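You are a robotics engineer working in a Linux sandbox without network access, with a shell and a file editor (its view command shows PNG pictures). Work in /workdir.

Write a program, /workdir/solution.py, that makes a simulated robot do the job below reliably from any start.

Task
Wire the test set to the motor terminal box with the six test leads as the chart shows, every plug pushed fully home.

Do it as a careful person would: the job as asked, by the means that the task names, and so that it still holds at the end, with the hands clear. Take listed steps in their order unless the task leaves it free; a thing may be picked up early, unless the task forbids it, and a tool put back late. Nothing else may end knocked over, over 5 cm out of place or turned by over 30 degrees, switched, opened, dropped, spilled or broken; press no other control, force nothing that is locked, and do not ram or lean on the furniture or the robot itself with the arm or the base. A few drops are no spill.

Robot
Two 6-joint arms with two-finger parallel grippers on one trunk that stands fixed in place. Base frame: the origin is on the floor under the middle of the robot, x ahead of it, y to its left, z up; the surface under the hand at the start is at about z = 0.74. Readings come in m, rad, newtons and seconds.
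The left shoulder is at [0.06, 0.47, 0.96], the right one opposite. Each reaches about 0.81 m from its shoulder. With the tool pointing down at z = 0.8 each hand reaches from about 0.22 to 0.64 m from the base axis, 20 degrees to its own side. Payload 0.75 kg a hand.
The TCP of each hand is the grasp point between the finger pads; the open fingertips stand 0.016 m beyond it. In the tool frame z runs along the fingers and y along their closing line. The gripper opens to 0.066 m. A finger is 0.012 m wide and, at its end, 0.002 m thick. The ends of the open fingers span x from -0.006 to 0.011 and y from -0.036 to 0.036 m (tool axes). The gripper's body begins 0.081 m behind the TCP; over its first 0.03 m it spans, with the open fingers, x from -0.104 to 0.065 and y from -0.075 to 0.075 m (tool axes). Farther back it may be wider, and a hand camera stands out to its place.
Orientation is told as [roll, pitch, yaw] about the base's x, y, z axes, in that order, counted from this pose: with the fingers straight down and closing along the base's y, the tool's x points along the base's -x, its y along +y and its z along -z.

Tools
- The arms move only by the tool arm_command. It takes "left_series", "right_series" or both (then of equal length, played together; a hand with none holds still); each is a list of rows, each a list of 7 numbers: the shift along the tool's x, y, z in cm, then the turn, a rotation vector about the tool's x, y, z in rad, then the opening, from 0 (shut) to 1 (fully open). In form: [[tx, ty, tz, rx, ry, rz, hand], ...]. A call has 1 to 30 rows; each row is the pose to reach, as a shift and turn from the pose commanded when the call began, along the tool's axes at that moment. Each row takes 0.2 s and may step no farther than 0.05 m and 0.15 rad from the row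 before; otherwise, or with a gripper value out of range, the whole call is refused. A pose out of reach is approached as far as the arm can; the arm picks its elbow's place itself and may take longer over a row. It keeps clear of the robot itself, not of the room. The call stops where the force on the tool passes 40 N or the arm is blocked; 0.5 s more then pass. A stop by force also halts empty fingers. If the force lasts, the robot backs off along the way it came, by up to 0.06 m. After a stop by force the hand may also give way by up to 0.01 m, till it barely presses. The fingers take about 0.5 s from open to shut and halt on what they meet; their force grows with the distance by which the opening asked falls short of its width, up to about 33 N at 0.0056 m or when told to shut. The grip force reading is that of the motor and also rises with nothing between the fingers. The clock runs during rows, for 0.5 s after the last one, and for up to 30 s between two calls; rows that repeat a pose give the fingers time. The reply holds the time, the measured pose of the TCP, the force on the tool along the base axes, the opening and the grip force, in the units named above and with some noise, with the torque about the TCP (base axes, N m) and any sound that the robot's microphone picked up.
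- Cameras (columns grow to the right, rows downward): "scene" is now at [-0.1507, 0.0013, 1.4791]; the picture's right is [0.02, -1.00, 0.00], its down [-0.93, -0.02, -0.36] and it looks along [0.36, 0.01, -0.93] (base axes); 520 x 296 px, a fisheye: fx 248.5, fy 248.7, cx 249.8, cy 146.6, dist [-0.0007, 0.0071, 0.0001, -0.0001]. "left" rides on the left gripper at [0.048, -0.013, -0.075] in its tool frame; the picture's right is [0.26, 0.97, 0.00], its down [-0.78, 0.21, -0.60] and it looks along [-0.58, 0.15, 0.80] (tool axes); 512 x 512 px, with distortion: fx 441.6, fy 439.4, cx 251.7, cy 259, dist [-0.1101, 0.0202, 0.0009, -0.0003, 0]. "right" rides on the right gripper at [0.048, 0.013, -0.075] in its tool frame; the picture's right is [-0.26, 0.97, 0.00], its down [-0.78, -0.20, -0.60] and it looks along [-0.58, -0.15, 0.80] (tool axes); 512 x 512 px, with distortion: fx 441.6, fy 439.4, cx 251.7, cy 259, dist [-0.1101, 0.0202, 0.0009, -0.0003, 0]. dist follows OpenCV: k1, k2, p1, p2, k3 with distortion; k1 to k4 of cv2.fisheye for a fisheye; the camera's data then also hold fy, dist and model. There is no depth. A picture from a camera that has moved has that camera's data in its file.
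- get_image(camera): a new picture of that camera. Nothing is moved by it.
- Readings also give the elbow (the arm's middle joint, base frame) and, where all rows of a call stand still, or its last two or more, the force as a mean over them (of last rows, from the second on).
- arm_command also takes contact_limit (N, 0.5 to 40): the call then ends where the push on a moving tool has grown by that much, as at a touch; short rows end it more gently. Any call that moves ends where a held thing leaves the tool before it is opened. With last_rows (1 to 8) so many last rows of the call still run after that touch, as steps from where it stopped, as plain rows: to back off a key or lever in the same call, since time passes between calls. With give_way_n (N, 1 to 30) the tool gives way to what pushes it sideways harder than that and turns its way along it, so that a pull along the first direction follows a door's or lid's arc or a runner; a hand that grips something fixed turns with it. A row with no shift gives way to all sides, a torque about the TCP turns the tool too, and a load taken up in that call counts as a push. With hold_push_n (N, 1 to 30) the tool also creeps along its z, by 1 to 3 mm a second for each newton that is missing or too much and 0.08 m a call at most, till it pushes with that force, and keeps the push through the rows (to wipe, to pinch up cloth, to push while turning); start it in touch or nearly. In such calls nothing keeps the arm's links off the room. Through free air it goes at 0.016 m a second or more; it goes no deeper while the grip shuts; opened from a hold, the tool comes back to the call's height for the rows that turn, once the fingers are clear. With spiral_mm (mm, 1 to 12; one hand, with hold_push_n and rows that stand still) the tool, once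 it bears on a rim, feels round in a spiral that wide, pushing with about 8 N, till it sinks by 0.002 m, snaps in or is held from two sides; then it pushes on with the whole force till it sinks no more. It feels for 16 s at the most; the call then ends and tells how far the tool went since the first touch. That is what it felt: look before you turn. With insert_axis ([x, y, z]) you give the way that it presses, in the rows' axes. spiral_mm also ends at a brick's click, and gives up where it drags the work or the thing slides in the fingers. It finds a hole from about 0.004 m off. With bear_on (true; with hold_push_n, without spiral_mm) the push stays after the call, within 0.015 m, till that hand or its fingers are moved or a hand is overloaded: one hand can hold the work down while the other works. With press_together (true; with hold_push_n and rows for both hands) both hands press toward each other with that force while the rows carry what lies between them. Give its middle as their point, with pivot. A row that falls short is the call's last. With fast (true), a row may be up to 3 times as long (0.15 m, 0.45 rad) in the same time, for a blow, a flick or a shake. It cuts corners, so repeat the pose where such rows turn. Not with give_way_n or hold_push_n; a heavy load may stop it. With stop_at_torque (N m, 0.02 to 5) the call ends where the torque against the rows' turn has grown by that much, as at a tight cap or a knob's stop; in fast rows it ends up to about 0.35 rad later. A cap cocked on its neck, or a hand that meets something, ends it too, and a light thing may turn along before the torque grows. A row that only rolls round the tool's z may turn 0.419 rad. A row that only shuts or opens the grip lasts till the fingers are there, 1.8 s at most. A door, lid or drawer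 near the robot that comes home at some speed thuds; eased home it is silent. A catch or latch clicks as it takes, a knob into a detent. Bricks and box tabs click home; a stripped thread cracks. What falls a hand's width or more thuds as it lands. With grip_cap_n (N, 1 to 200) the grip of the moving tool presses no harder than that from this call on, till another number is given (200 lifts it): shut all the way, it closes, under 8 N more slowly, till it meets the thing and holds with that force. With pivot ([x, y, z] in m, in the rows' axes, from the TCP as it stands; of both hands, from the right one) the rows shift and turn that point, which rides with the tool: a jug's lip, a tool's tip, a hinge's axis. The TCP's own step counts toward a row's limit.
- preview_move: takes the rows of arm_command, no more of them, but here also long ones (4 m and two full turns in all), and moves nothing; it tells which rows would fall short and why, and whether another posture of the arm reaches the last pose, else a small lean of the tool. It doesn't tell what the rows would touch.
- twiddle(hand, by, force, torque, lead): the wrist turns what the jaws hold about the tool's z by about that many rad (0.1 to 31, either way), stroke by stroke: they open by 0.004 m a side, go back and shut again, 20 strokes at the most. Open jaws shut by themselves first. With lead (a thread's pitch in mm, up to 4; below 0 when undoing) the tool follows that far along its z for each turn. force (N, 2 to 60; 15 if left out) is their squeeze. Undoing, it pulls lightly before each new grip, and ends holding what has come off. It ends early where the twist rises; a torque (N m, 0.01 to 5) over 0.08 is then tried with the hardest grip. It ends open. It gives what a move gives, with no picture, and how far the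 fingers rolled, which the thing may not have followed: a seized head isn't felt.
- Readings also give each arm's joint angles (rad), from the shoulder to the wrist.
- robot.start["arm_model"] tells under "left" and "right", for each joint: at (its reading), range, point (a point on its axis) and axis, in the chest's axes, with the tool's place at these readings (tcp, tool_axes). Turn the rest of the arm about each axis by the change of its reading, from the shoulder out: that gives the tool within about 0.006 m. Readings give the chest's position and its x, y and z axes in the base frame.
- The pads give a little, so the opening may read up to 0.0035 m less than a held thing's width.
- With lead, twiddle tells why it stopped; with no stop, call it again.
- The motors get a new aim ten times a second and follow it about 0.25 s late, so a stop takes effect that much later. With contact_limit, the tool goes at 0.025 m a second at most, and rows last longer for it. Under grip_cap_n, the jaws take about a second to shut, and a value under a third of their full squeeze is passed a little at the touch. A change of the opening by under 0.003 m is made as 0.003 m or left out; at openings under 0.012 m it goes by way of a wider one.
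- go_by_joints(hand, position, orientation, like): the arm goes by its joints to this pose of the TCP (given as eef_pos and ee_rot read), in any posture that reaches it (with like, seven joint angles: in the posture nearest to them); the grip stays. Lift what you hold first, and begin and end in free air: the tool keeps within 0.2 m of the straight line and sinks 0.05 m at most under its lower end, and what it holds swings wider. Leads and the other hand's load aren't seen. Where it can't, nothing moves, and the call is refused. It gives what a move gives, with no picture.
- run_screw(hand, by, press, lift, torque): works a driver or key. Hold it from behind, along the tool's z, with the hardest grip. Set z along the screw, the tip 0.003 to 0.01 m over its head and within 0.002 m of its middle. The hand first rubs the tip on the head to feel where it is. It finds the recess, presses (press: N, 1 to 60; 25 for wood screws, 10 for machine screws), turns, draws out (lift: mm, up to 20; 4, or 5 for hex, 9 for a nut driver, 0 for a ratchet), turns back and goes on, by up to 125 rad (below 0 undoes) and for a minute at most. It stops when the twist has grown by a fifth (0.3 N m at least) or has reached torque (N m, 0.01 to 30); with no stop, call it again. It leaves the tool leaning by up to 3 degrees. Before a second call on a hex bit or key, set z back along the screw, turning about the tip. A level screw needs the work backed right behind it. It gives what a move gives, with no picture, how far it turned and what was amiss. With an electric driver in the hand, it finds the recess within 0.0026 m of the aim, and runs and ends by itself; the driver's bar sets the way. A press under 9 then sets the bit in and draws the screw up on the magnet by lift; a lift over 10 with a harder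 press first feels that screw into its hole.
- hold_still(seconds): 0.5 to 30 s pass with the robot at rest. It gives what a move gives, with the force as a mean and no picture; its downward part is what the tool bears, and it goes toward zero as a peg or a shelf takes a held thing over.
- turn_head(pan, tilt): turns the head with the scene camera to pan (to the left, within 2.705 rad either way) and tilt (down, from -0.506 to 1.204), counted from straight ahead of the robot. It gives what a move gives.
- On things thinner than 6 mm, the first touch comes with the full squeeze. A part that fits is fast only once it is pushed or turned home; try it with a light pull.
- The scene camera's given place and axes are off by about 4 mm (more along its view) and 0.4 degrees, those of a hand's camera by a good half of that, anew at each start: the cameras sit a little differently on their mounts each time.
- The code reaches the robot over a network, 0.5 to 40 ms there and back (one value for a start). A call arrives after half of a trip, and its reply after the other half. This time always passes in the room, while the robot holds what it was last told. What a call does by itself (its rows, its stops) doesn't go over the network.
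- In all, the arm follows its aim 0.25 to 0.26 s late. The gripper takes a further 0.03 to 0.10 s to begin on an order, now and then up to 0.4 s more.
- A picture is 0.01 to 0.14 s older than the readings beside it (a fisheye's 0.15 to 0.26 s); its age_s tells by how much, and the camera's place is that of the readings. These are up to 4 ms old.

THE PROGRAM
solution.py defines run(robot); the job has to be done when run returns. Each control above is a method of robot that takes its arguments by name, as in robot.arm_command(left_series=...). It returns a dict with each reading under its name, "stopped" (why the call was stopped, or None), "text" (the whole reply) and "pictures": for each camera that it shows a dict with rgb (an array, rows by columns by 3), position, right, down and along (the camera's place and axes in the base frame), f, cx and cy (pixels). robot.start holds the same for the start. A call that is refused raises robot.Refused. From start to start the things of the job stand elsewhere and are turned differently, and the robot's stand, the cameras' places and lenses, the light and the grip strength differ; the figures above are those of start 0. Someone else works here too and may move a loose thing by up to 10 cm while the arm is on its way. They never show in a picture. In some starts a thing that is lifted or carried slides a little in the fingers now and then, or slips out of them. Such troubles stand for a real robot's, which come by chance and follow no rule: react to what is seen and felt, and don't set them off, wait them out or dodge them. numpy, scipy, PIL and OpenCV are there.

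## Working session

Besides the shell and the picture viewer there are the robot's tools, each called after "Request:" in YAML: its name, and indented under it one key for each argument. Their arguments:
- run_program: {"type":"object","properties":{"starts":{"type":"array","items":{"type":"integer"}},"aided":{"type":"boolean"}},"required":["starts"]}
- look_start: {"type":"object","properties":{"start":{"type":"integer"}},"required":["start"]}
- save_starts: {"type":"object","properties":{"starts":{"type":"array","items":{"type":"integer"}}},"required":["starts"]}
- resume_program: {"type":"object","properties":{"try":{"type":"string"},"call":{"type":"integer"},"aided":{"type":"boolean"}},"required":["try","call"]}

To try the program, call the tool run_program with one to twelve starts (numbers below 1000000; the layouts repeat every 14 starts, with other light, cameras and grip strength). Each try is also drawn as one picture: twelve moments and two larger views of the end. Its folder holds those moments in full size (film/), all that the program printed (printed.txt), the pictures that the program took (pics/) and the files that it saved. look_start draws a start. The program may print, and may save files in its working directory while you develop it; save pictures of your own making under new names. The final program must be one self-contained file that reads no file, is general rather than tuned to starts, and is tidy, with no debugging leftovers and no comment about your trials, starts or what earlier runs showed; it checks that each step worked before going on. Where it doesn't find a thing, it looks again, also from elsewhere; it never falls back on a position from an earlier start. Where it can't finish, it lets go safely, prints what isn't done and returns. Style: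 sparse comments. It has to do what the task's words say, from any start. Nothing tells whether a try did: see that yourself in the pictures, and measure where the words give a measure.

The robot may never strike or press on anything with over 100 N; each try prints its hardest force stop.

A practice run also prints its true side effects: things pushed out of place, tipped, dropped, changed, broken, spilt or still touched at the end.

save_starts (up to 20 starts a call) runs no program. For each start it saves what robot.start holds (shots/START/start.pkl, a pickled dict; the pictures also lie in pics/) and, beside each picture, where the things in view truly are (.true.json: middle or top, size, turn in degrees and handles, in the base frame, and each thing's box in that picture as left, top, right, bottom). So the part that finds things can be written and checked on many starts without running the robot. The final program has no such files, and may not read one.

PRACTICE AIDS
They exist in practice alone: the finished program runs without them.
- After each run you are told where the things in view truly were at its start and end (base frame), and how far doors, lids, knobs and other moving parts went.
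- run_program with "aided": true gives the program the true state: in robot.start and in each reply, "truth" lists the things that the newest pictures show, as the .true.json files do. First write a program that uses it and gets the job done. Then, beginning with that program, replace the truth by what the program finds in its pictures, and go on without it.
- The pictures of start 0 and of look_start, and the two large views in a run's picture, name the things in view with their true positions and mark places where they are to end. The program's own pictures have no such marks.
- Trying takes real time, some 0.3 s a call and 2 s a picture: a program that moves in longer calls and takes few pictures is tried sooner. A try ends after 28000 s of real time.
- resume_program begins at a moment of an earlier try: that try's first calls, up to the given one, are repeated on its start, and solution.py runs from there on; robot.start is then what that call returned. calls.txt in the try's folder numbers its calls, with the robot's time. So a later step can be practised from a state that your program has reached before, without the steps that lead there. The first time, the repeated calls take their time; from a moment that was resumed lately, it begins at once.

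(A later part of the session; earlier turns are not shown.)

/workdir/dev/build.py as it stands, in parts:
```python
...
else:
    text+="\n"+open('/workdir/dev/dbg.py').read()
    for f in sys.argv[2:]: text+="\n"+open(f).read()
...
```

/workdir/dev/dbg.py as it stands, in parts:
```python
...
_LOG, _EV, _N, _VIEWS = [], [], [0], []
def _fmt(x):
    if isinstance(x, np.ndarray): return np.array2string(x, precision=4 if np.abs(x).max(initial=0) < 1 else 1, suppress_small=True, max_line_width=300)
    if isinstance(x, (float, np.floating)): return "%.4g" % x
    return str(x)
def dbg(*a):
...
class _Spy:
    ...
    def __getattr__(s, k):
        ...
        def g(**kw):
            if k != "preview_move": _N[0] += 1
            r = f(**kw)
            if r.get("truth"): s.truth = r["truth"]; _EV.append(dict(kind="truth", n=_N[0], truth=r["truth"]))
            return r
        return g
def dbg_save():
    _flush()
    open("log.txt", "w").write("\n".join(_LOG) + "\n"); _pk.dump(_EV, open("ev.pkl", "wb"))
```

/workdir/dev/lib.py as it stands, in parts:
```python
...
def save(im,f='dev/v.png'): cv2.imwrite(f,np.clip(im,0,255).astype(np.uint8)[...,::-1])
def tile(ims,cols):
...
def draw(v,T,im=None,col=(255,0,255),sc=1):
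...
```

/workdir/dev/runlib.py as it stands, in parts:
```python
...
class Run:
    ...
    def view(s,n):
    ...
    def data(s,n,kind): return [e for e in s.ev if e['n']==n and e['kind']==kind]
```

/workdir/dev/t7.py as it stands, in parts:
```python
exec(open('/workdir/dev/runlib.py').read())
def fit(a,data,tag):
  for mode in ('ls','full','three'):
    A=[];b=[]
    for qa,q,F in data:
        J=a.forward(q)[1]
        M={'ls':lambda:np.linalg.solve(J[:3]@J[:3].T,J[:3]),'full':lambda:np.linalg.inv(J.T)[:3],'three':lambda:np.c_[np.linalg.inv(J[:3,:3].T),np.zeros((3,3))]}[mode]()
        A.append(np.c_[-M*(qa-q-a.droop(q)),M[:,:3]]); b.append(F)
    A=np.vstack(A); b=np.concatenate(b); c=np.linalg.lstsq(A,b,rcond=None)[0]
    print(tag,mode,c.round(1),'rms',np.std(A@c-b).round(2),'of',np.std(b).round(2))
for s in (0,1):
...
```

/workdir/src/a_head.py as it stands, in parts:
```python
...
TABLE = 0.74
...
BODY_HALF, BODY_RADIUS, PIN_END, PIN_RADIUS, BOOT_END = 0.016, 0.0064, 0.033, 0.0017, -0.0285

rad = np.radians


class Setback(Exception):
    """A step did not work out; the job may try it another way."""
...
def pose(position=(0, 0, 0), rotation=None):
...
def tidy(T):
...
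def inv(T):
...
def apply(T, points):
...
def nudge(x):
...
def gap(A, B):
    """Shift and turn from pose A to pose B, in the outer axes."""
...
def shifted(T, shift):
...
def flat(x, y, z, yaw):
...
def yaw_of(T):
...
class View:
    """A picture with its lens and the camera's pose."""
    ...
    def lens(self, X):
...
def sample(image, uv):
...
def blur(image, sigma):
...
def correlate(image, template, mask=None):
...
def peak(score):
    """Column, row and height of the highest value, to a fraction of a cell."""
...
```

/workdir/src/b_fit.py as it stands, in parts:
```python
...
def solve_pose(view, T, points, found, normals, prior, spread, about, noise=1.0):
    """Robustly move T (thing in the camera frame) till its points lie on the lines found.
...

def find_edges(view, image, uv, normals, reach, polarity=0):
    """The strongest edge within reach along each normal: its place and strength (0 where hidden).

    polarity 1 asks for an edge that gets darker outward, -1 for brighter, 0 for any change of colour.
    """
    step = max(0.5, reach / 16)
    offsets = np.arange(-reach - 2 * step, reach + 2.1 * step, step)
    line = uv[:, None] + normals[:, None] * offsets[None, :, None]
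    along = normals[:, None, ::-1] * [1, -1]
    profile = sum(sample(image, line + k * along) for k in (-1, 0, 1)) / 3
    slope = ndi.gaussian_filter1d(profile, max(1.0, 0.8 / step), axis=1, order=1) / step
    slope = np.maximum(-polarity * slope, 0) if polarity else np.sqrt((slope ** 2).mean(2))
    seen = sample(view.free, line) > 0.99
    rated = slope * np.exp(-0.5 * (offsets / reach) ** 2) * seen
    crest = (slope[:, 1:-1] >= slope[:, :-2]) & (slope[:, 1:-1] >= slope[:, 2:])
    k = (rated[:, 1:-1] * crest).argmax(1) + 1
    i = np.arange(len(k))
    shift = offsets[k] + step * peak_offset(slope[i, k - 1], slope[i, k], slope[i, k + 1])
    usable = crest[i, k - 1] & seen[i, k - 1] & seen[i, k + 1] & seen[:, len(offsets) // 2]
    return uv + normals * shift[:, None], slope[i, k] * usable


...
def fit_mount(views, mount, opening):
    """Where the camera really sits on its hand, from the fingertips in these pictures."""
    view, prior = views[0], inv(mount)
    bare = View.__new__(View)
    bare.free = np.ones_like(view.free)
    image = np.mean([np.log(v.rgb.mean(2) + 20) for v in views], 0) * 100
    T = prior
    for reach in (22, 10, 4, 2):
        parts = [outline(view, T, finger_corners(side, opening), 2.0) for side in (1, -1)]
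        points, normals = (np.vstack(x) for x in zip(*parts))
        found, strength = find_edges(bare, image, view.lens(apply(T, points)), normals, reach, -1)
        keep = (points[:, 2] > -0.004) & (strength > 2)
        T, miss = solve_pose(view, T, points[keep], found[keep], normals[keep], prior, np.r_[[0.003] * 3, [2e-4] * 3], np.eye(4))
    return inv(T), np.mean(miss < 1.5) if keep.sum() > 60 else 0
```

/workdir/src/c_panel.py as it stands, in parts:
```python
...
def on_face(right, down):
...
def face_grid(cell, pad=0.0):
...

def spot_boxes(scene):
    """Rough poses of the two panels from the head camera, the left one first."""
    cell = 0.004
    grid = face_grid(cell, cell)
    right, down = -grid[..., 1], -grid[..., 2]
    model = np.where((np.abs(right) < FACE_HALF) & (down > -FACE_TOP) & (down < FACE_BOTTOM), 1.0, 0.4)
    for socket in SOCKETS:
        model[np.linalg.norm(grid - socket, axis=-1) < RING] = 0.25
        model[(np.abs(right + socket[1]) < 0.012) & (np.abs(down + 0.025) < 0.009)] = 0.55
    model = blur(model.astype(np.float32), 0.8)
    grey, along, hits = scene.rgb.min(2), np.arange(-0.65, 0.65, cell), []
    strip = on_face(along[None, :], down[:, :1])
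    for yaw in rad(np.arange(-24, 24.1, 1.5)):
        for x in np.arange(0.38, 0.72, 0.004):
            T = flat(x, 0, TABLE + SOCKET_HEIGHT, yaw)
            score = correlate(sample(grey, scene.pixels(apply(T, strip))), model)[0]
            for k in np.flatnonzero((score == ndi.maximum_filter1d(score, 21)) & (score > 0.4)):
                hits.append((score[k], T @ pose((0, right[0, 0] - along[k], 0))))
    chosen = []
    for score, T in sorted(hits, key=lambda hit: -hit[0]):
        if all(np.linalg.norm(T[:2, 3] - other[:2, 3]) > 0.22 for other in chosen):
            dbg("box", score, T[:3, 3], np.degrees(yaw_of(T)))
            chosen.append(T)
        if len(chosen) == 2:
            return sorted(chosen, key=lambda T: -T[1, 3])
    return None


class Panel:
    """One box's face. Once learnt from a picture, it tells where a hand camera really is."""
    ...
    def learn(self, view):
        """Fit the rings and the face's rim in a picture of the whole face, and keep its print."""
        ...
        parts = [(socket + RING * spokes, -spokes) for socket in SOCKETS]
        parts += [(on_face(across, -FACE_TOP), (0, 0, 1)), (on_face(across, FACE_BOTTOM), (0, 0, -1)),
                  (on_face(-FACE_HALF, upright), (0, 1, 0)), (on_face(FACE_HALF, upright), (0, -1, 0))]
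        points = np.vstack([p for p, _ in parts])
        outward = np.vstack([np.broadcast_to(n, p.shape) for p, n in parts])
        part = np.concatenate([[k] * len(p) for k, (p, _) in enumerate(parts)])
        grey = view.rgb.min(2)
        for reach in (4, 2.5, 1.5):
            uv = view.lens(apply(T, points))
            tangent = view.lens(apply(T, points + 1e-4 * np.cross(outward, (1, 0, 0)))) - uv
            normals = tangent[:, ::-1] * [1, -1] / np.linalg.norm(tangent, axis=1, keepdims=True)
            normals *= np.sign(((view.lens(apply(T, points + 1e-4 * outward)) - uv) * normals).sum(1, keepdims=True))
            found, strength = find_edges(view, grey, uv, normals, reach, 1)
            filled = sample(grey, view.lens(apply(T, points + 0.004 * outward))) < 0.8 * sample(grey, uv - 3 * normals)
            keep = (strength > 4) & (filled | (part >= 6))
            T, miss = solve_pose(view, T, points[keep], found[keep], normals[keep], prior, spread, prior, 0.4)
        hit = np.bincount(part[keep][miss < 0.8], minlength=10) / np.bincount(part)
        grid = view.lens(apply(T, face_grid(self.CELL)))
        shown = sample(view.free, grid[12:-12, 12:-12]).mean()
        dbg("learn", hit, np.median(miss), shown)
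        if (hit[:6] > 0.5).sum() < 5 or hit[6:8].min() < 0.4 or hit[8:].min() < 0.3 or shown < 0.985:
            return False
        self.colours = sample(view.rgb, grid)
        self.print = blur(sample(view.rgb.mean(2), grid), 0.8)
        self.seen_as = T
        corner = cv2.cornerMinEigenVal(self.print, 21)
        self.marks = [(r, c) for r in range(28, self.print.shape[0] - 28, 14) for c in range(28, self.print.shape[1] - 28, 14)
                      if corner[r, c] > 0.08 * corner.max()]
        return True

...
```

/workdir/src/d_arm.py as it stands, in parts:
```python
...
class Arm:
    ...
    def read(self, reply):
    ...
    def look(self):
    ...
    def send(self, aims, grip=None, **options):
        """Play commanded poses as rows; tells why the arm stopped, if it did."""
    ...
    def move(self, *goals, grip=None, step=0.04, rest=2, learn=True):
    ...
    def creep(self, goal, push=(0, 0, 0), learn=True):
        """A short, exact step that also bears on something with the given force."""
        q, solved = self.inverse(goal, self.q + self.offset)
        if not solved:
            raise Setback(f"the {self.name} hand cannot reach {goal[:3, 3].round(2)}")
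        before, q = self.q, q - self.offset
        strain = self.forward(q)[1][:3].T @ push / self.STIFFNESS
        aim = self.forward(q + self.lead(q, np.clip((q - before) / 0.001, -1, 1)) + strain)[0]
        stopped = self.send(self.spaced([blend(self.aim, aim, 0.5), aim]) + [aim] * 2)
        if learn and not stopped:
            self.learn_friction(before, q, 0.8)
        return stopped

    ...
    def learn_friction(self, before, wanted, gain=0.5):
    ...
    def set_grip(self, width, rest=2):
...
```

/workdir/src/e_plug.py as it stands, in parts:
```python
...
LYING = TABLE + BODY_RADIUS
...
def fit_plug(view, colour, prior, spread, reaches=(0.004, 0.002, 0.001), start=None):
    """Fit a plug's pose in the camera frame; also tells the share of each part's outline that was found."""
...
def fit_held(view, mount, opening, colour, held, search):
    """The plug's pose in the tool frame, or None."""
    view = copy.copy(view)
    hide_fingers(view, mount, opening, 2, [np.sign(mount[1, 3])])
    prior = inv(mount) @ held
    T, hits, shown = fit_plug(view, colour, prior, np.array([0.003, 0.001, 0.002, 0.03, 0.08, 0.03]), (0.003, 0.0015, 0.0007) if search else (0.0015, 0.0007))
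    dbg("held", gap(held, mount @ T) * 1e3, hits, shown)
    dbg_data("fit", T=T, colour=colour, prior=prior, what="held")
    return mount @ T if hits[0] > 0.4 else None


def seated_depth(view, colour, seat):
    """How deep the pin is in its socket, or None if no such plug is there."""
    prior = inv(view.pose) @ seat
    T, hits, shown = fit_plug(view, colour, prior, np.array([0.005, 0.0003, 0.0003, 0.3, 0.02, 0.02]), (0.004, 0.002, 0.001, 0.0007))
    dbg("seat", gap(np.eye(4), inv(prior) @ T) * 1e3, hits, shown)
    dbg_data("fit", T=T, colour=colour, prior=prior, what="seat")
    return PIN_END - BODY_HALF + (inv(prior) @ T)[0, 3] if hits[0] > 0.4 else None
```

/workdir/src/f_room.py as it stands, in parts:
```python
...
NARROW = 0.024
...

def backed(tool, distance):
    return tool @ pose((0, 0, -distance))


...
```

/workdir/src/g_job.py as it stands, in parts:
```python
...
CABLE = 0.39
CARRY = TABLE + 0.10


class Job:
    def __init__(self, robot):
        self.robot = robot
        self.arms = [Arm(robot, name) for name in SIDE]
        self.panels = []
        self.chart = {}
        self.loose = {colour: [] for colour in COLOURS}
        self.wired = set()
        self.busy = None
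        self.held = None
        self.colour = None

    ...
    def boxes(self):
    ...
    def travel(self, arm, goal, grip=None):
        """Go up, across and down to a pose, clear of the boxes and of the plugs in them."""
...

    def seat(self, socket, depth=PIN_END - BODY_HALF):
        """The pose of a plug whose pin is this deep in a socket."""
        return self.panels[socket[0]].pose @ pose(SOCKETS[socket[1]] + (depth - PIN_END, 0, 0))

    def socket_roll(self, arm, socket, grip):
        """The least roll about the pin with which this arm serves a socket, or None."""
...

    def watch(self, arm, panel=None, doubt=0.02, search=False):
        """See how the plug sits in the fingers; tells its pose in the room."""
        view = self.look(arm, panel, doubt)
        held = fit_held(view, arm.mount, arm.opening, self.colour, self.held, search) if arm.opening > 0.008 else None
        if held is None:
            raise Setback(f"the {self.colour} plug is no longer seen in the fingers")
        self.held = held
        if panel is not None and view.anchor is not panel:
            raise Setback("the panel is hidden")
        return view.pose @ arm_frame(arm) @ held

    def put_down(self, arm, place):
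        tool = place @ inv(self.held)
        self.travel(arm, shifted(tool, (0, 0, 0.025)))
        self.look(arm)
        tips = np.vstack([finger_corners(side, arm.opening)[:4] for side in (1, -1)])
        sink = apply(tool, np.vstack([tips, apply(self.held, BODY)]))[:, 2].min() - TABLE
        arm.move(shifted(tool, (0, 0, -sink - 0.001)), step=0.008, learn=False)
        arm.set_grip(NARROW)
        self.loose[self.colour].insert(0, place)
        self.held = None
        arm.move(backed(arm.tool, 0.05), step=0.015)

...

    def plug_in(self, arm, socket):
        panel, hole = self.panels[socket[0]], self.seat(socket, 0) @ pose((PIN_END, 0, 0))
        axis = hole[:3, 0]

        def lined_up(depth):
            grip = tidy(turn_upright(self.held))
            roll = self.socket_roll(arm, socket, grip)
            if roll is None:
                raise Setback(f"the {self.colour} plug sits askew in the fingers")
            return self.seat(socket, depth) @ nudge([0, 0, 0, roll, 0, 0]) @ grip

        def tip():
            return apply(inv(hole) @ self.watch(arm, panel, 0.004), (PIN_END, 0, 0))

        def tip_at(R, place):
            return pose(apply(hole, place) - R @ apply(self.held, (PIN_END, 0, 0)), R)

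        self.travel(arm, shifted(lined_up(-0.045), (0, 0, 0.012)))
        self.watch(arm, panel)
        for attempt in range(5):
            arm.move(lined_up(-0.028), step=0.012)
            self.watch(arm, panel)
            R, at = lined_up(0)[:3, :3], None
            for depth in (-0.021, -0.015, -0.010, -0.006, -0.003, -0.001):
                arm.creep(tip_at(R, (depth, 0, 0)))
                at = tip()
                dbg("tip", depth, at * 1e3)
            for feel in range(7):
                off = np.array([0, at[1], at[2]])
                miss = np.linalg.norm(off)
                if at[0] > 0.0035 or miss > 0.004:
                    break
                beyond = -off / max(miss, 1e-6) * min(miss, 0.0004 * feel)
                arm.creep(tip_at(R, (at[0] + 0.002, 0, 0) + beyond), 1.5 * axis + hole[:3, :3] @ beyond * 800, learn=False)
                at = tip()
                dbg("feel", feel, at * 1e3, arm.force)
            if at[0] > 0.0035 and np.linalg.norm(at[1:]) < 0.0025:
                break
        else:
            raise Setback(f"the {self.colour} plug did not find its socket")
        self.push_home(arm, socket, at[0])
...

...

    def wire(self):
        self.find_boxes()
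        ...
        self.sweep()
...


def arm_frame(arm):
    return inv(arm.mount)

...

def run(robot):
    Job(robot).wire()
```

```bash
cd /workdir; grep -v " mv \|cand\|track" runs/009_start0/log.txt | sed -n 7,75p | cut -c1-220; python - <<'EOF'
s=open('dev/runlib.py').read()
s+='''
def show(name,ns,cols=4,sc=0.8,box=None,gamma=0.7):
    R=Run(name) if isinstance(name,str) else name; out=[]
    for n in ns:
        v=R.view(n); im=cv2.resize(255*(v.rgb/255)**gamma,None,fx=sc,fy=sc,interpolation=cv2.INTER_CUBIC if sc>1 else cv2.INTER_AREA)
        for d in R.data(n,'fit')[-1:]: draw(v,d['T'],im,(0,255,0) if d.get('colour')!='green' else (255,0,255),sc)
        im=im[::-1,::-1]
        if box: im=im[int(box[1]*sc):int(box[3]*sc),int(box[0]*sc):int(box[2]*sc)]
        im=np.ascontiguousarray(im.clip(0,255).astype(np.uint8)); cv2.putText(im,str(n),(5,20),0,0.7,(255,0,255),2); out.append(im)
    save(tile(out,cols))
'''
open('dev/runlib.py','w').write(s)
open('dev/show.py','w').write('''exec(open('/workdir/dev/runlib.py').read())
import sys
# show.py run n,n,n [cols sc [x0,y0,x1,y1]]
a=sys.argv; R=Run(a[1]); ns=[]
for p in a[2].split(','):
    if '-' in p:
        lo,hi=map(int,p.split('-')); ns+=[n for n in R.files if lo<=n<=hi]
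    else: ns.append(min(R.files,key=lambda n:abs(n-int(p)-0.1)))
show(R,ns,int(a[3]) if len(a)>3 else 4,float(a[4]) if len(a)>4 else 0.7,list(map(int,a[5].split(','))) if len(a)>5 else None)
''')
EOF
python dev/show.py 009 41-63 5 0.6
```

```text
[20] panels [ 0.548  0.141  0.     0.548 -0.131  0.   ] [ 0.5383  0.1344  0.0004  0.5361 -0.1297  0.003 ] [[0], [0], [0], [1], [1], [1]] [-0.6494 -0.6632  0.0138 -0.7966  0.1278  0.0985 -0.2833 -0.0806  0.2182  0.1754  0
[22] plugs [('blue', [534.0, 424.0, 741.0], -37, np.float64(0.86))]
[24] plugs [('white', [512.0, 260.0, 748.0], -38, np.float64(0.99)), ('blue', [551.0, 415.0, 744.0], -36, np.float64(0.86)), ('blue', [509.0, 360.0, 746.0], -36, np.float64(0.84))]
[26] plugs [('white', [511.0, 259.0, 748.0], -37, np.float64(0.98)), ('white', [470.0, 205.0, 749.0], -37, np.float64(0.93)), ('red', [495.0, 90.0, 745.0], -21, np.float64(0.98))]
[28] plugs [('red', [470.0, 28.0, 746.0], -21, np.float64(0.93)), ('red', [495.0, 91.0, 745.0], -21, np.float64(1.0)), ('black', [425.0, -24.0, 746.0], -6, 1.0), ('black', [418.0, -91.0, 746.0], -6, 1.0)]
[31] plugs [('red', [468.0, 33.0, 745.0], -20, np.float64(0.93)), ('black', [425.0, -24.0, 746.0], -6, 1.0), ('black', [418.0, -91.0, 746.0], -6, 1.0)]
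[33] plugs [('yellow', [493.0, -238.0, 746.0], 26, np.float64(1.0)), ('yellow', [463.0, -177.0, 746.0], 27, np.float64(0.98)), ('green', [499.0, -304.0, 744.0], 18, np.float64(0.88)), ('black', [425.0, -24.0, 746.0], -6,
[35] plugs [('green', [500.0, -305.0, 744.0], 18, np.float64(0.93)), ('green', [522.0, -370.0, 743.0], 18, np.float64(0.84)), ('yellow', [492.0, -241.0, 747.0], -156, np.float64(0.64)), ('black', [425.0, -24.0, 746.0], -
[37] plugs [('green', [521.0, -372.0, 742.0], 19, np.float64(0.92)), ('black', [425.0, -24.0, 746.0], -6, 1.0), ('black', [418.0, -91.0, 746.0], -6, 1.0)]
[39] plugs [('black', [425.0, -24.0, 746.0], -6, 1.0), ('black', [418.0, -91.0, 746.0], -6, 1.0)]
[39] == direct black [ 0.4175 -0.0911  0.7464] (1, 4) right
[41] refit [1.  0.8 1. ] [0.9 1.  1. ]
[41] hover [417.5 -91.1 746.4] -6 0
[43] refit [0.9881 0.8125 0.9048] [0.8 1.  1. ]
[43] hover [417.5 -91.1 746.4] -6 0
[44] landed [-1.9  0.7 -0.3]
[47] held [  0.4   0.2   0.4  -1.2   1.2 -19.9] [0.8 0.9 1. ] [0.7 1.  1. ]
[49] held [-0.1 -0.1  0.1  6.2  0.8  6. ] [0.8 1.  1. ] [0.7 1.  1. ]
[51] held [-0.1 -0.1  0.2  4.4 -3.4 -1.6] [0.9 0.8 1. ] [0.7 1.  1. ]
[53] held [-0.1 -0.   0.1 -1.7 -5.8  0.3] [0.9 0.8 1. ] [0.7 1.  1. ]
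[53] tip -0.021 [-21.2   0.1   0.6]
[55] held [ 0.1  0.1 -0.2 -0.9  3.5 -0.4] [0.9 0.9 1. ] [0.7 1.  1. ]
[55] tip -0.015 [-13.7   0.1  -0.4]
[57] held [ -0.3  -0.1   0.6  -8.6 -21.1   1.2] [0.9 0.8 1. ] [0.7 1.  1. ]
[57] tip -0.01 [-9.6 -0.1  0.5]
[59] held [ 0.  -0.   0.  -6.1  2.4  4.4] [0.8 0.9 1. ] [0.7 1.  1. ]
[59] tip -0.006 [-6.  -0.3 -0.6]
[61] held [ -0.3  -0.    0.3  -5.5 -27.7  -1.5] [0.8 0.8 1. ] [0.7 1.  1. ]
[61] tip -0.003 [-2.5  0.6  2.2]
[63] held [ 0.3  0.  -0.3  4.1 35.   7.1] [0.7 1.  1. ] [0.7 1.  1. ]
[63] !! setback the panel is hidden
[71] plugs [('black', [428.0, -26.0, 746.0], 35, 1.0), ('black', [400.0, -195.0, 746.0], 1, 1.0)]
[71] == direct black [ 0.3995 -0.1951  0.7464] (1, 4) right
[73] refit [0.7097 0.4444 0.8095] [0.9 1.  1. ]
[73] hover [ 399.5 -195.1  746.4] 1 0
[75] refit [0.3267 0.5    0.    ] [1. 1. 1.]
[75] hover [ 399.5 -195.1  746.4] 1 0
[76] landed [-4.3  0.4  2.2]
[79] held [-1.1  0.1  2.  16.7 18.4 17.6] [0.9118 0.625  0.9333] [0.7 1.  1. ]
[81] held [ -0.3  -0.2   0.9   0.4 -13.3   0.1] [0.8 1.  1. ] [0.7 1.  1. ]
[83] held [ 0.1  0.  -0.2  3.7  6.9 -1.5] [0.9 1.  1. ] [0.7 1.  1. ]
[85] held [-0.  -0.   0.1 -1.7 -4.4 -1.6] [0.9 1.  1. ] [0.7 1.  1. ]
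[85] tip -0.021 [-21.    1.8   0.1]
[87] held [-0.2 -0.   0.3 -7.3 -9.3  1.3] [0.9 1.  1. ] [0.7 1.  1. ]
[87] tip -0.015 [-13.   -0.2   1.5]
[89] held [-0.  -0.   0.1 -3.8 -0.8  1.8] [0.9 1.  1. ] [0.7 1.  1. ]
[89] tip -0.01 [-10.4  -1.1   0.6]
[91] held [-0.  -0.  -0.   0.7  7.2  1.1] [0.9 1.  1. ] [0.7 1.  1. ]
[91] tip -0.006 [-6.5 -0.5  0.9]
[93] held [-0.086  -0.0226  0.0173 -0.8011  0.6594 -0.3993] [0.8 1.  1. ] [0.7 1.  1. ]
[93] tip -0.003 [-1.8  2.  -0.6]
[95] held [ 0.1  0.1 -0.1 -0.5  1.9 -1.5] [0.9 0.8 1. ] [0.7 1.  1. ]
[95] tip -0.001 [-2.3 -0.8 -1.4]
[97] held [ -0.    0.   -0.1  -3.4 -13.9  -4.3] [0.8 1.  1. ] [0.7 1.  1. ]
[97] feel 0 [ 0.6 -1.5  1.1] [-3.5 -2.3 -1.4]
[99] held [ -0.2  -0.1   0.4  -2.5 -11.5  -0.8] [0.7 0.9 1. ] [0.7 1.  1. ]
[99] feel 1 [ 2.7 -0.4  0.8] [-6.2 -4.4  1.3]
[101] held [ 0.1  0.   0.1 -1.6 15.3  1.8] [0.8 1.  1. ] [0.7 1.  1. ]
[101] feel 2 [ 4.9  0.2 -0.2] [-7.2 -4.7  2.1]
[103] held [ 0.2 -0.   0.1  0.8 28.3  5.7] [0.7 1.  1. ] [0.7 1.  1. ]
[103] push 6 6.876 [-9.1 -2.7  0.3]
[105] held [ 0.4 -0.2  0.1  6.9 49.8 13.5] [0.7 0.7 1. ] [0.7 1.  1. ]
[105] push 11 10.39 [-10.7  -2.2  -1.1]
[107] held [ 0.1  0.1 -0.2  2.   9.8 -8.1] [0.6 0.8 1. ] [0.7 1.  1. ]
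[107] push 16 12.63 [-17.4  -3.1  -0.1]
[109] held [ 0.   0.1 -0.1  4.4  2.4 -7.7] [0.6 0.8 1. ] [0.7 1.  1. ]
[109] !! setback the panel is hidden
[110] Traceback (most recent call last):
  File "solution.py", line 1252, in wire
```

View /workdir/dev/v.png

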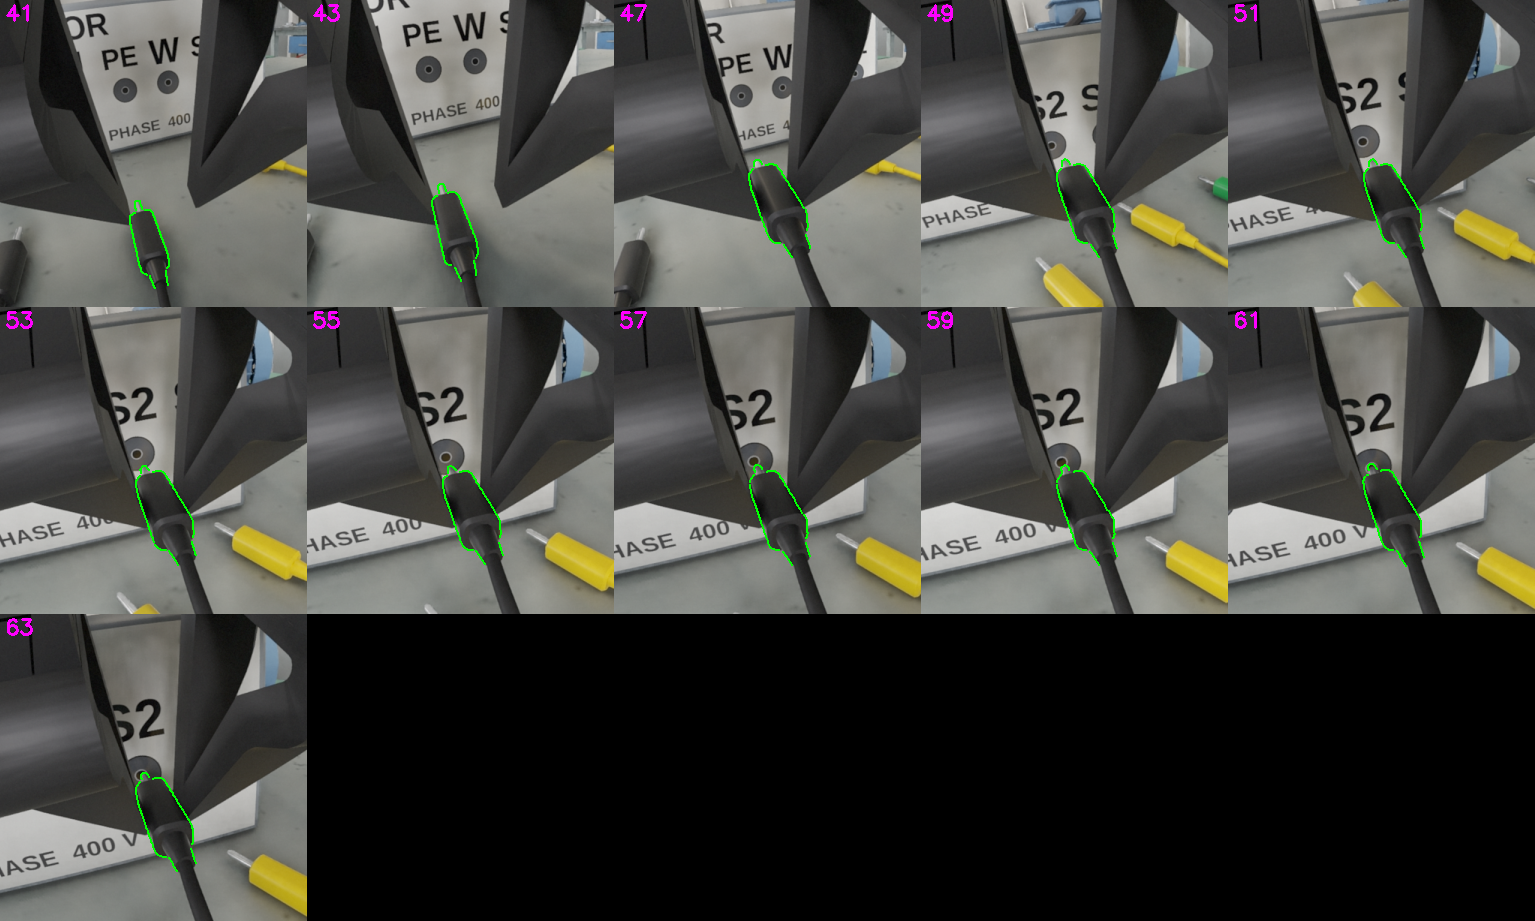

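```bash
cd /workdir; python - <<'EOF'
s=open('src/c_panel.py').read()
a=s.index("            uv = view.lens(apply(T, points))\n            tangent"); b=s.index("            found, strength = find_edges(view, grey, uv, normals, reach, 1)")
s=s[:a]+"            uv, normals = face_edges(view, T, points, outward)\n"+s[b:]
s=s.replace('''def spot_boxes(scene):''','''def face_edges(view, T, points, outward):
    """Where edges of the face lie in the picture, and their normals there."""
    uv = view.lens(apply(T, points))
    tangent = view.lens(apply(T, points + 1e-4 * np.cross(outward, (1, 0, 0)))) - uv
    normals = tangent[:, ::-1] * [1, -1] / (np.linalg.norm(tangent, axis=1, keepdims=True) + 1e-9)
    return uv, normals * np.sign(((view.lens(apply(T, points + 1e-4 * outward)) - uv) * normals).sum(1, keepdims=True))


def spot_boxes(scene):''')
a=s.index("        self.colours = sample(view.rgb, grid)")
s=s[:a]+'''        self.print = blur(sample(grey, grid), 0.7)
        slopes = np.dstack([ndi.gaussian_filter(self.print, 1, order=order) for order in ((0, 1), (1, 0))])
        steep = np.linalg.norm(slopes, axis=2)
        cells = np.argwhere(cv2.Canny(*(16 * slopes).astype(np.int16).transpose(2, 0, 1).copy(), 16 * 0.15 * steep.max(), 16 * 0.25 * steep.max(), L2gradient=True))
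        cells = cells[(cells > 8).all(1) & (cells < np.array(steep.shape) - 8).all(1)][::2]
        darker = -slopes[cells[:, 0], cells[:, 1]] / steep[cells[:, 0], cells[:, 1], None]
        found, strength = find_edges(np.ones_like(steep), self.print, cells[:, ::-1].astype(float), darker, 1.5, 1)
        self.marks = (face_grid(self.CELL)[0, 0] + on_face(*(found.T * self.CELL)))[strength > 0]
        self.darker = on_face(*darker.T)[strength > 0]
        return True

    def slide(self, view, grey, T):
        """T moved along the face to where the print matches the picture best."""
        uv = view.lens(apply(T, face_grid(self.CELL)[16:-16:3, 16:-16:3]))
        shown = (sample(view.free, uv) > 0.99).astype(np.float32)
        coarse = blur(self.print, 2)[1::3, 1::3]
        level = blur(sample(grey, uv) * shown, 6) / (blur(shown, 6) + 1e-6)
        c, r, _ = peak(correlate(np.pad(coarse - blur(coarse, 6), 12), blur((sample(grey, uv) - level) * shown, 0.7)))
        return T @ pose(-on_face((c - 17) * 3 * self.CELL, (r - 17) * 3 * self.CELL))

    def track(self, view, doubt=0.02):
        """The panel's pose in the camera frame, or None if too little of it shows."""
        prior = inv(view.pose) @ self.pose
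        places = apply(prior, self.marks)
        shown = np.flatnonzero((sample(view.free, view.lens(places)) > 0.5) & (places[:, 2] > 0.03))
        eye = inv(prior)[:3, 3]
        if len(shown) < 60 or eye[0] > -0.4 * np.linalg.norm(eye - self.marks[shown].mean(0)):
            return None
        shown = shown[::len(shown) // 600 + 1]
        points, outward, size = self.marks[shown], self.darker[shown], view.K[0, 0] / np.median(places[shown, 2])
        grey = view.rgb.min(2)
        soft = blur(grey, np.sqrt(max((0.0007 * size) ** 2 - 0.5, 0.2)))
        for slid in ((False, True) if doubt < 0.01 else (True, False)):
            T = self.slide(view, grey, prior) if slid else prior
            for reach in (0.003, 0.002, 0.001, 0.0007):
                uv, normals = face_edges(view, T, points, outward)
                found, strength = find_edges(view.free, soft, uv, normals, max(1.5, reach * size), 1)
                keep = strength * size > 4000
                if keep.sum() < 40:
                    break
                T, miss = solve_pose(view, T, points[keep], found[keep], normals[keep], prior,
                                     np.r_[[doubt / 4 + 0.001] * 3, [doubt] * 3], np.eye(4), max(0.6, 0.0004 * size))
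            else:
                good = miss < max(0.6, 0.00035 * size)
                share = good.sum() / max(1, (sample(view.free, uv) > 0.99).sum())
                crossing = np.linalg.eigvalsh(normals[keep][good].T @ normals[keep][good])[0]
                dbg("track", slid, len(points), good.sum(), share, crossing, np.median(miss), gap(prior, T) * 1e3)
                if share > 0.45 and crossing > 12:
                    return T
        return None


'''
s=s.replace("find_edges(view, grey,","find_edges(view.free, grey,")
open('src/c_panel.py','w').write(s)
s=open('src/b_fit.py').read()
s=s.replace("def find_edges(view, image,","def find_edges(free, image,").replace("seen = sample(view.free, line) > 0.99","seen = sample(free, line) > 0.99")
s=s.replace("    bare = View.__new__(View)\n    bare.free = np.ones_like(view.free)\n","").replace("find_edges(bare, image","find_edges(np.ones_like(view.free), image")
open('src/b_fit.py','w').write(s)
s=open('src/e_plug.py').read()
s=s.replace("find_edges(view, ","find_edges(view.free, ")
open('src/e_plug.py','w').write(s)
EOF
cat > dev/t8.py <<'EOF'
exec(open('/workdir/dev/runlib.py').read())
import time
R=Run('009'); P=Panel(flat(0.5361,-0.1297,0.795,0.003)); v=R.view(14); print(sorted(R.files)[:9]); v.pose=R.vev[14]['pose']
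print(P.learn(v),len(P.marks)); ECHO=True
for n in [16,18,31,33,35,39,41,43,47,49,51,57,61,63,73,95,103,107,109]:
    v=R.view(n); fin=v.pose; v.pose=R.vev[n]['pose']; t=time.time(); T=P.track(v,0.02 if n<52 or n==73 else 0.004)
    print('   ',n,None if T is None else (gap(fin,P.pose@inv(T))*1e3).round(1),round(time.time()-t,2))
EOF
python dev/t8.py
```

```text
[6, 8, 10, 14, 16, 18, 22, 24, 26]
True 2953
track True 546 496 0.9412 226.1 0.1485 [ -0.8   3.3  -5.2 -21.5   5.8 -10. ]
    16 [ 6.9  2.  -1.2  4.8 22.3 -8.6] 0.04
track True 514 473 0.9479 185.6 0.1837 [  0.3  -1.7  -6.4 -10.8   8.8 -21.9]
    18 [  0.6  -0.7  -0.6  13.4  14.3 -17.2] 0.04
track True 564 544 0.9802 250.3 0.1039 [ -3.7   7.3  -1.1 -26.1  -7.9  -5.1]
    31 [ 0.4 -0.1  0.3  0.1  1.3  0.4] 0.04
track True 591 579 0.9797 209.7 0.1392 [-0.7  1.9  0.6 -0.6 -6.1 -2. ]
    33 [-0.1 -0.2 -0.   0.4 -0.6  0.4] 0.04
track True 417 413 0.9904 141.3 0.121 [-2.7 -0.3  0.7 -3.5 -7.  -6.4]
    35 [ 0.5  0.5 -0.7  9.4  3.4 -0.9] 0.04
track True 580 577 0.9948 278.9 0.1702 [ 1.  -2.5  0.5  3.5  7.   0.2]
    39 [-0.1 -0.4  0.1  0.3  0.2  1.8] 0.04
track True 403 373 0.9663 182.6 0.2158 [ 2.3  0.9 -1.6 -1.1  8.3  5.7]
    41 [ 0.1 -0.5  0.7  0.4  3.2  2.2] 0.04
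track True 530 470 0.9091 209.4 0.2536 [-0.5 -0.4  0.4 -4.9 -3.2  1.6]
    43 [-0.1 -0.8  0.8  0.7  3.8  4. ] 0.04
track True 419 403 0.9711 181 0.2194 [ 0.3  0.4 -0.3 -1.4  0.1  1.4]
    47 [-0.1 -0.9  0.4 -0.2  1.9  4.3] 0.04
track True 596 542 0.9476 200.9 0.271 [  0.7   0.9   4.3  -3.5 -13.4  -1.2]
    49 [ 0.3 -1.7 -0.6  1.4 -3.7 10.2] 0.04
track True 565 523 0.9373 181.9 0.3289 [-0.1 -0.6 -0.2 -1.  -9.   1.3]
    51 [ 0.5 -1.1  0.2  1.1  1.3  7.5] 0.04
track False 345 319 0.9273 120.2 0.3242 [-0.2  0.  -0.1 -2.1 -3.9  2.4]
    57 [ 0.4 -0.4  0.2 -0.5  1.9  3.8] 0.03
track False 362 324 0.895 117.6 0.3672 [-0.2 -0.2 -0.1 -1.4 -3.1  2.2]
    61 [ 0.2 -0.2  0.2 -0.6  1.2  2.3] 0.03
track False 350 319 0.9167 120.4 0.3463 [-0.   0.1 -0.  -1.5 -1.9  1.7]
    63 [ 0.2 -0.2  0.  -0.5  1.4  2.6] 0.03
track True 380 367 0.9813 157.1 0.2148 [ 1.5 -1.  -3.2  6.1 18.8 -2. ]
    73 [  0.7   3.2  -0.4   0.3  -1.7 -13.8] 0.04
track False 357 328 0.9239 115.8 0.37 [-0.2 -0.3  0.1 -1.4  3.3 -0.3]
    95 [-0.   0.4  0.4 -0.8  2.2 -3. ] 0.03
track False 368 338 0.9185 124.5 0.3467 [-0.1 -0.1  0.3 -1.1  2.5 -0.5]
    103 [-0.1  0.3  0.3 -0.4  1.3 -2.4] 0.03
track False 368 329 0.9014 116.5 0.3657 [-0.3 -0.   0.4 -0.9  3.4 -0.1]
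    107 [-0.1  0.4  0.3 -1.1  1.3 -3. ] 0.03
track False 369 331 0.9169 120 0.3683 [ 0.3  0.1 -0.1 -1.7  3.1 -0.4]
    109 [-0.  -0.   0.1 -0.4  2.2 -2.7] 0.03
```

```bash
cd /workdir; python - <<'EOF'
s=open('src/g_job.py').read()
a=s.index("    def watch(self"); b=s.index("    def put_down(")
s=s[:a]+'''    def watch(self, arm, panel=None, doubt=0.02, search=False):
        """See how the plug sits in the fingers; tells its pose in the room."""
        view = self.look(arm, panel, doubt)
        held = fit_held(view, arm.mount, arm.opening, self.colour, self.held, search) if arm.opening > 0.008 else None
        if held is None:
            raise Setback(f"the {self.colour} plug is no longer seen in the fingers")
        self.held = held
        if panel is not None and view.anchor is not panel:
            raise Setback("the panel is hidden")
        return view.pose @ inv(arm.mount) @ held

'''+s[b:]
a=s.index("    def plug_in(self"); b=s.index("    def wire(self")
s=s[:a]+'''    def plug_in(self, arm, socket):
        panel, hole = self.panels[socket[0]], self.seat(socket, 0) @ pose((PIN_END, 0, 0))
        axis = hole[:3, 0]

        def lined_up(depth):
            grip = upright(inv(self.held))
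            roll = self.socket_roll(arm, socket, grip)
            if roll is None:
                raise Setback(f"the {self.colour} plug sits askew in the fingers")
            return self.seat(socket, depth) @ nudge([0, 0, 0, roll, 0, 0]) @ grip

        def tip():
            return apply(inv(hole) @ self.watch(arm, panel, 0.004), (PIN_END, 0, 0))

        def tip_at(place):
            return pose(apply(hole, place) - axes @ apply(self.held, (PIN_END, 0, 0)), axes)

        self.travel(arm, shifted(lined_up(-0.045), (0, 0, 0.012)))
        self.watch(arm, panel)
        for _ in range(5):
            arm.move(lined_up(-0.026), step=0.012)
            self.watch(arm, panel)
            axes = lined_up(0)[:3, :3]
            for depth in (-0.018, -0.011, -0.005, -0.001):
                arm.creep(tip_at((depth, 0, 0)))
                at = tip()
                dbg("tip", depth, at * 1e3)
            for tries in range(9):
                miss = np.linalg.norm(at[1:])
                if at[0] > 0.0035 or miss > 0.005:
                    break
                beyond = np.r_[0, -at[1:]] / max(miss, 1e-6) * min(miss, 0.0004 * tries)
                arm.creep(tip_at((at[0] + 0.002, 0, 0) + beyond), (1.5 + 0.4 * tries) * axis + hole[:3, :3] @ beyond * 800, learn=False)
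                at = tip()
                dbg("feel", tries, at * 1e3, arm.force)
            if at[0] > 0.0035 and np.linalg.norm(at[1:]) < 0.0025:
                return self.seat_fully(arm, socket)
        raise Setback(f"the {self.colour} plug did not find its socket")

    def push_home(self, arm, socket, least):
        """Push straight, ever harder, till the plug is down to its shoulder and goes no farther."""
        seat = self.seat(socket, 0)
        depth = (inv(seat) @ arm.tool @ self.held)[0, 3]
        for force in (6, 11, 16, 20, 23, 26, 28, 30):
            stopped = arm.creep(shifted(arm.tool, seat[:3, 0] * np.clip(HOME - depth, 0, 0.003)), seat[:3, 0] * force, learn=False)
            self.look(arm, self.panels[socket[0]], 0.004)
            before, depth = depth, (inv(seat) @ arm.tool @ self.held)[0, 3]
            dbg("push", force, depth * 1e3, arm.force)
            if stopped or depth > HOME + 0.004 or force >= least and depth > HOME - 0.0012 and depth - before < 0.0005:
                break
        arm.creep(arm.tool, learn=False)

    def seat_fully(self, arm, socket):
        """Push the held plug home, let go and see that it is."""
        colour, panel = self.colour, self.panels[socket[0]]
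        for least in (16, 26, 30):
            self.push_home(arm, socket, least)
            arm.set_grip(NARROW)
            self.held = None
            depth = seated_depth(self.look(arm, panel), colour, self.seat(socket))
            dbg("== seated", colour, socket, depth)
            if depth is None or depth > HOME - SHORT or least == 30:
                break
            arm.set_grip(0, 3)
            self.held = inv(arm.tool) @ self.seat(socket, depth)
        arm.move(backed(arm.tool, 0.05), step=0.015)
        if depth is None:
            self.loose[colour].insert(0, level(shifted(self.seat(socket), (-0.02, 0, 0))))
            raise Setback(f"the {colour} plug did not stay in its socket")
        self.wired[socket] = depth

    def recover(self):
        """Lay down what is held and get the hand up."""
        arm = self.busy
        if self.held is None:
            return
        here = arm.tool @ self.held
        try:
            arm.move(shifted(arm.tool, -0.025 * here[:3, 0] + (0, 0, 0.005)), step=0.012)
            self.put_down(arm, flat(min(here[0, 3], self.boxes[0][0, 3] - 0.14), here[1, 3], LYING, yaw_of(here)))
        except Setback:
            arm.set_grip(NARROW)
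            self.held = None
            self.loose[self.colour].insert(0, level(here))
            arm.send([backed(arm.aim, k * 0.015) for k in (1, 2, 3)])

'''+s[b:]
a=s.index("def arm_frame"); b=s.index("def run(robot)")
s=s[:a]+s[b:]
s=s.replace("self.wired = set()","self.wired = {}").replace("depth=PIN_END - BODY_HALF","depth=HOME").replace("CARRY = TABLE + 0.10\n","CARRY = TABLE + 0.10\nSHORT = 0.0007\n")
open('src/g_job.py','w').write(s)
s=open('src/f_room.py').read()
s=s.replace('''def backed(tool''','''def upright(grip):
    """A tool pose in a plug's frame, rolled about the pin till the fingers close level."""
    return tidy(nudge([0, 0, 0, -np.arctan2(grip[2, 1], grip[1, 1]), 0, 0]) @ grip)


def backed(tool''')
open('src/f_room.py','w').write(s)
s=open('src/a_head.py').read()
s=s.replace("\nrad = np.radians","HOME = PIN_END - BODY_HALF\n\nrad = np.radians")
open('src/a_head.py','w').write(s)
s=open('src/e_plug.py').read()
s=s.replace("return PIN_END - BODY_HALF + (inv","return HOME + (inv")
a=s.index("    T, hits, shown = fit_plug(view, colour, prior, np.array([0.003, 0.001"); b=s.index('    dbg("held"')
s=s[:a]+'''    T, hits, shown = fit_plug(view, colour, prior, np.array([0.003, 0.001, 0.002, 0.03, 0.08, 0.03]), (0.003, 0.0015, 0.0007, 0.0005))
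    if not search:
        same = fit_plug(view, colour, prior, np.r_[[0.0001] * 3, [0.002] * 3], (0.0005,))
        if same[1] @ (2, 0.5, 1) > hits @ (2, 0.5, 1) - 0.25:
            T, hits, shown = same
'''+s[b:]
open('src/e_plug.py','w').write(s)
s=open('src/d_arm.py').read()
s=s.replace('''        if learn and not stopped:
            self.learn_friction(before, q, 0.8)''','''        dbg("creep", (q - before) * 1e3, (q - self.q) * 1e3)
        if learn and not stopped:
            self.learn_friction(before, q, 0.6)''')
open('src/d_arm.py','w').write(s)
s=open('dev/dbg.py').read()
s=s.replace("            r = f(**kw)\n","            t = _tm.time(); r = f(**kw); _T[k] = _T.get(k, 0) + _tm.time() - t\n").replace("def _fmt(x):","_T, _T0 = {}, _tm.time()\ndef _fmt(x):")
s=s.replace('''def dbg_save():
''','''def dbg_save():
    dbg("== time", round(_tm.time() - _T0), {k: round(v) for k, v in _T.items()})
''')
open('dev/dbg.py','w').write(s)
EOF
python dev/build.py dev dev/aid.py
```

```text
1355 lines
```

Request:
run_program:
  starts: [0]
  aided: true

```text
start 0: the program ran to its end; ended at 846 s after 747 calls; force stops 5, the hardest at 60 N; side effects: none; picture: runs/010_start0/film.png
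truly, at the start (base frame, m): blue test lead middle [0.419, 0.464, 0.743]; blue plug middle [0.51, 0.356, 0.746], turned -126.0 degrees; white test lead middle [0.389, 0.308, 0.743]; white plug middle [0.515, 0.254, 0.746], turned -128.0 degrees; white plug middle [0.474, 0.2, 0.746], turned -127.0 degrees; red test lead middle [0.358, 0.106, 0.743]; red plug middle [0.498, 0.088, 0.746], turned -111.0 degrees; red plug middle [0.474, 0.025, 0.746], turned -111.0 degrees; black test lead middle [0.294, -0.044, 0.743]; black plug middle [0.43, -0.025, 0.746], turned -96.0 degrees; black plug middle [0.423, -0.092, 0.746], turned -96.0 degrees; yellow test lead middle [0.36, -0.27, 0.743]; yellow plug middle [0.468, -0.179, 0.746], turned -64.0 degrees; yellow plug middle [0.498, -0.24, 0.746], turned -64.0 degrees; green test lead middle [0.387, -0.379, 0.743]; green plug middle [0.503, -0.306, 0.746], turned -72.0 degrees
truly, at the end (base frame, m): blue test lead middle [0.421, 0.003, 0.772]; blue plug middle [0.527, -0.154, 0.795], turned 90.0 degrees; white test lead middle [0.392, 0.158, 0.754]; red test lead middle [0.433, 0.056, 0.773]; red plug middle [0.527, -0.078, 0.795], turned -90.0 degrees; black test lead middle [0.464, -0.055, 0.78]; black plug middle [0.527, 0.04, 0.795], turned -90.0 degrees; black plug middle [0.527, -0.192, 0.795], turned -91.0 degrees; yellow test lead middle [0.443, 0.075, 0.778]; yellow plug middle [0.527, -0.04, 0.795], turned -90.0 degrees; green test lead middle [0.447, 0.011, 0.787]; green plug middle [0.527, -0.116, 0.795], turned -90.0 degrees
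```

```bash
cd /workdir; grep "==\|!!\|Error" runs/010_start0/log.txt | cut -c1-200
```

```text
[39] == direct black [ 0.4175 -0.0911  0.7464] (1, 4) right
[76] == seated black (1, 4) 0.01709
[79] == direct black [ 0.4258 -0.0243  0.7464] (0, 5) right
[116] == seated black (0, 5) 0.01736
[123] == direct red [0.4943 0.0932 0.7452] (0, 0) left
[164] == seated red (0, 0) 0.01753
[169] == hand over red [0.469  0.0294 0.7459] (1, 1)
[186] == hand over red [0.3772 0.0346 0.7465] (1, 1)
[187] !! setback the left hand met something
[189] == hand over red [0.3771 0.0346 0.7467] (1, 1)
[206] == direct red [ 0.4189 -0.0181  0.7425] (1, 1) right
[249] == seated red (1, 1) 0.0179
[252] == direct yellow [ 0.4625 -0.1809  0.747 ] (1, 0) right
[289] == seated yellow (1, 0) 0.01563
[305] == seated yellow (1, 0) 0.0165
[308] == hand over yellow [ 0.4937 -0.2408  0.7475] (0, 1)
[325] == direct yellow [0.3495 0.006  0.7411] (0, 1) left
[364] == seated yellow (0, 1) 0.01692
[371] == direct white [0.4697 0.2068 0.748 ] (0, 4) left
[377] !! setback the fingers did not get down beside the white plug
[379] == direct white [0.4694 0.2076 0.7456] (0, 4) left
[416] == seated white (0, 4) 0.01694
[419] == hand over white [0.5044 0.2565 0.7484] (1, 5)
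[430] !! setback the left hand met something
[432] == hand over white [0.5042 0.2564 0.7486] (1, 5)
[437] !! setback the left hand met something
[439] == hand over white [0.5044 0.2565 0.7485] (1, 5)
[444] !! setback the left hand met something
[446] == hand over white [0.5042 0.2564 0.7488] (1, 5)
[457] !! setback the left hand met something
[459] == hand over white [0.5033 0.2564 0.7495] (1, 5)
[470] !! setback the left hand met something
[474] == direct green [ 0.5179 -0.3715  0.7449] (1, 2) right
[511] == seated green (1, 2) 0.01732
[514] == hand over green [ 0.4929 -0.287   0.7458] (0, 3)
[531] == direct green [ 0.3534 -0.0405  0.7505] (0, 3) left
[545] !! setback the green plug is no longer seen in the fingers
[555] == direct green [ 0.3316 -0.041   0.7478] (0, 3) left
[598] == seated green (0, 3) 0.01733
[601] == direct blue [0.542  0.4154 0.7484] (0, 2) left
[613] !! setback the blue plug sits askew in the fingers
[623] == direct blue [0.4987 0.3447 0.7471] (0, 2) left
[666] == seated blue (0, 2) 0.01717
[669] == hand over blue [0.4078 0.1471 0.7437] (1, 3)
[686] == direct blue [ 0.3587 -0.0443  0.7467] (1, 3) right
[698] !! setback the panel is hidden
[706] == direct blue [ 0.3868 -0.1552  0.7468] (1, 3) right
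[743] == seated blue (1, 3) 0.01767
[747] == wired 11
[747] == time 1463 {'arm_command': 1176, 'turn_head': 1, 'get_image': 193}
```

```bash
cd /workdir; ls runs/010_start0/film; grep "met something" -B3 runs/010_start0/log.txt | grep " mv " | cut -c1-330 | head -14; python dev/show.py 010 186,189,373,375,379,419,421,424,432,434,545,547,613,698,700 5 0.6
```

```text
00_0s.png
01_31s.png
02_73s.png
03_111s.png
04_157s.png
05_221s.png
06_275s.png
07_378s.png
08_523s.png
09_645s.png
10_756s.png
11_846s.png
[187]   mv left [386.4  55.1 888.7] q [0.95, 0.73, 1.04, -0.12, 1.43, 0.9] lag [-109.4  -83.6   60.1] F [  7.7 -11.1  -0.9] op 0.0655 stopped in row 5 (left hand): the arm was blocked; the commanded pose is now the measured one stops so far: 2 stopped in row 5 (left hand): the arm was blocked; the commanded pose is now the measu
[430]   mv left [483.6 248.6 795.5] q [0.66, 0.56, 1.87, -1.04, 0.52, 1.65] lag [ 11.1   4.6 -43.1] F [-10.7   5.1  10.8] op 0.0226 stopped in row 2 (left hand): the force on the tool passed its limit at 41 N (the readings are from after the stop); the commanded pose is now the measured one stops so far: 3, the hardest at 41 N s
[437]   mv left [484.6 247.5 799. ] q [0.64, 0.55, 1.85, -0.93, 0.52, 1.54] lag [ -3.3   6.7 -25.1] F [-6.6  2.1  9.4] op 0.023 stopped in row 3 (left hand): the force on the tool passed its limit at 44 N (the readings are from after the stop); the commanded pose is now the measured one stops so far: 4, the hardest at 44 N stopp
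[444]   mv left [482.9 256.4 796.2] q [0.64, 0.55, 1.84, -0.94, 0.55, 1.55] lag [ -1.2   2.1 -28.9] F [-3.1  2.5  0.9] op 0.0238 stopped in row 3 (left hand): the force on the tool passed its limit at 60 N (the readings are from after the stop); the commanded pose is now the measured one stops so far: 5, the hardest at 60 N stop
[457]   mv left [475.  248.2 773.9] q [0.65, 0.59, 1.86, -1.03, 0.51, 1.65] lag [ 10.1   3.  -23.2] F [-13.6   6.3  12.5] op 0.0218 stopped in row 4 (left hand): the force on the tool passed its limit at 44 N (the readings are from after the stop); the commanded pose is now the measured one stops so far: 6, the hardest at 60 N s
[470]   mv left [472.  248.8 768.3] q [0.66, 0.59, 1.87, -1.04, 0.51, 1.68] lag [ 21.2   5.8 -15.9] F [-15.    5.8  13.3] op 0.0222 stopped in row 3 (left hand): the force on the tool passed its limit at 46 N (the readings are from after the stop); the commanded pose is now the measured one stops so far: 7, the hardest at 60 N s
```

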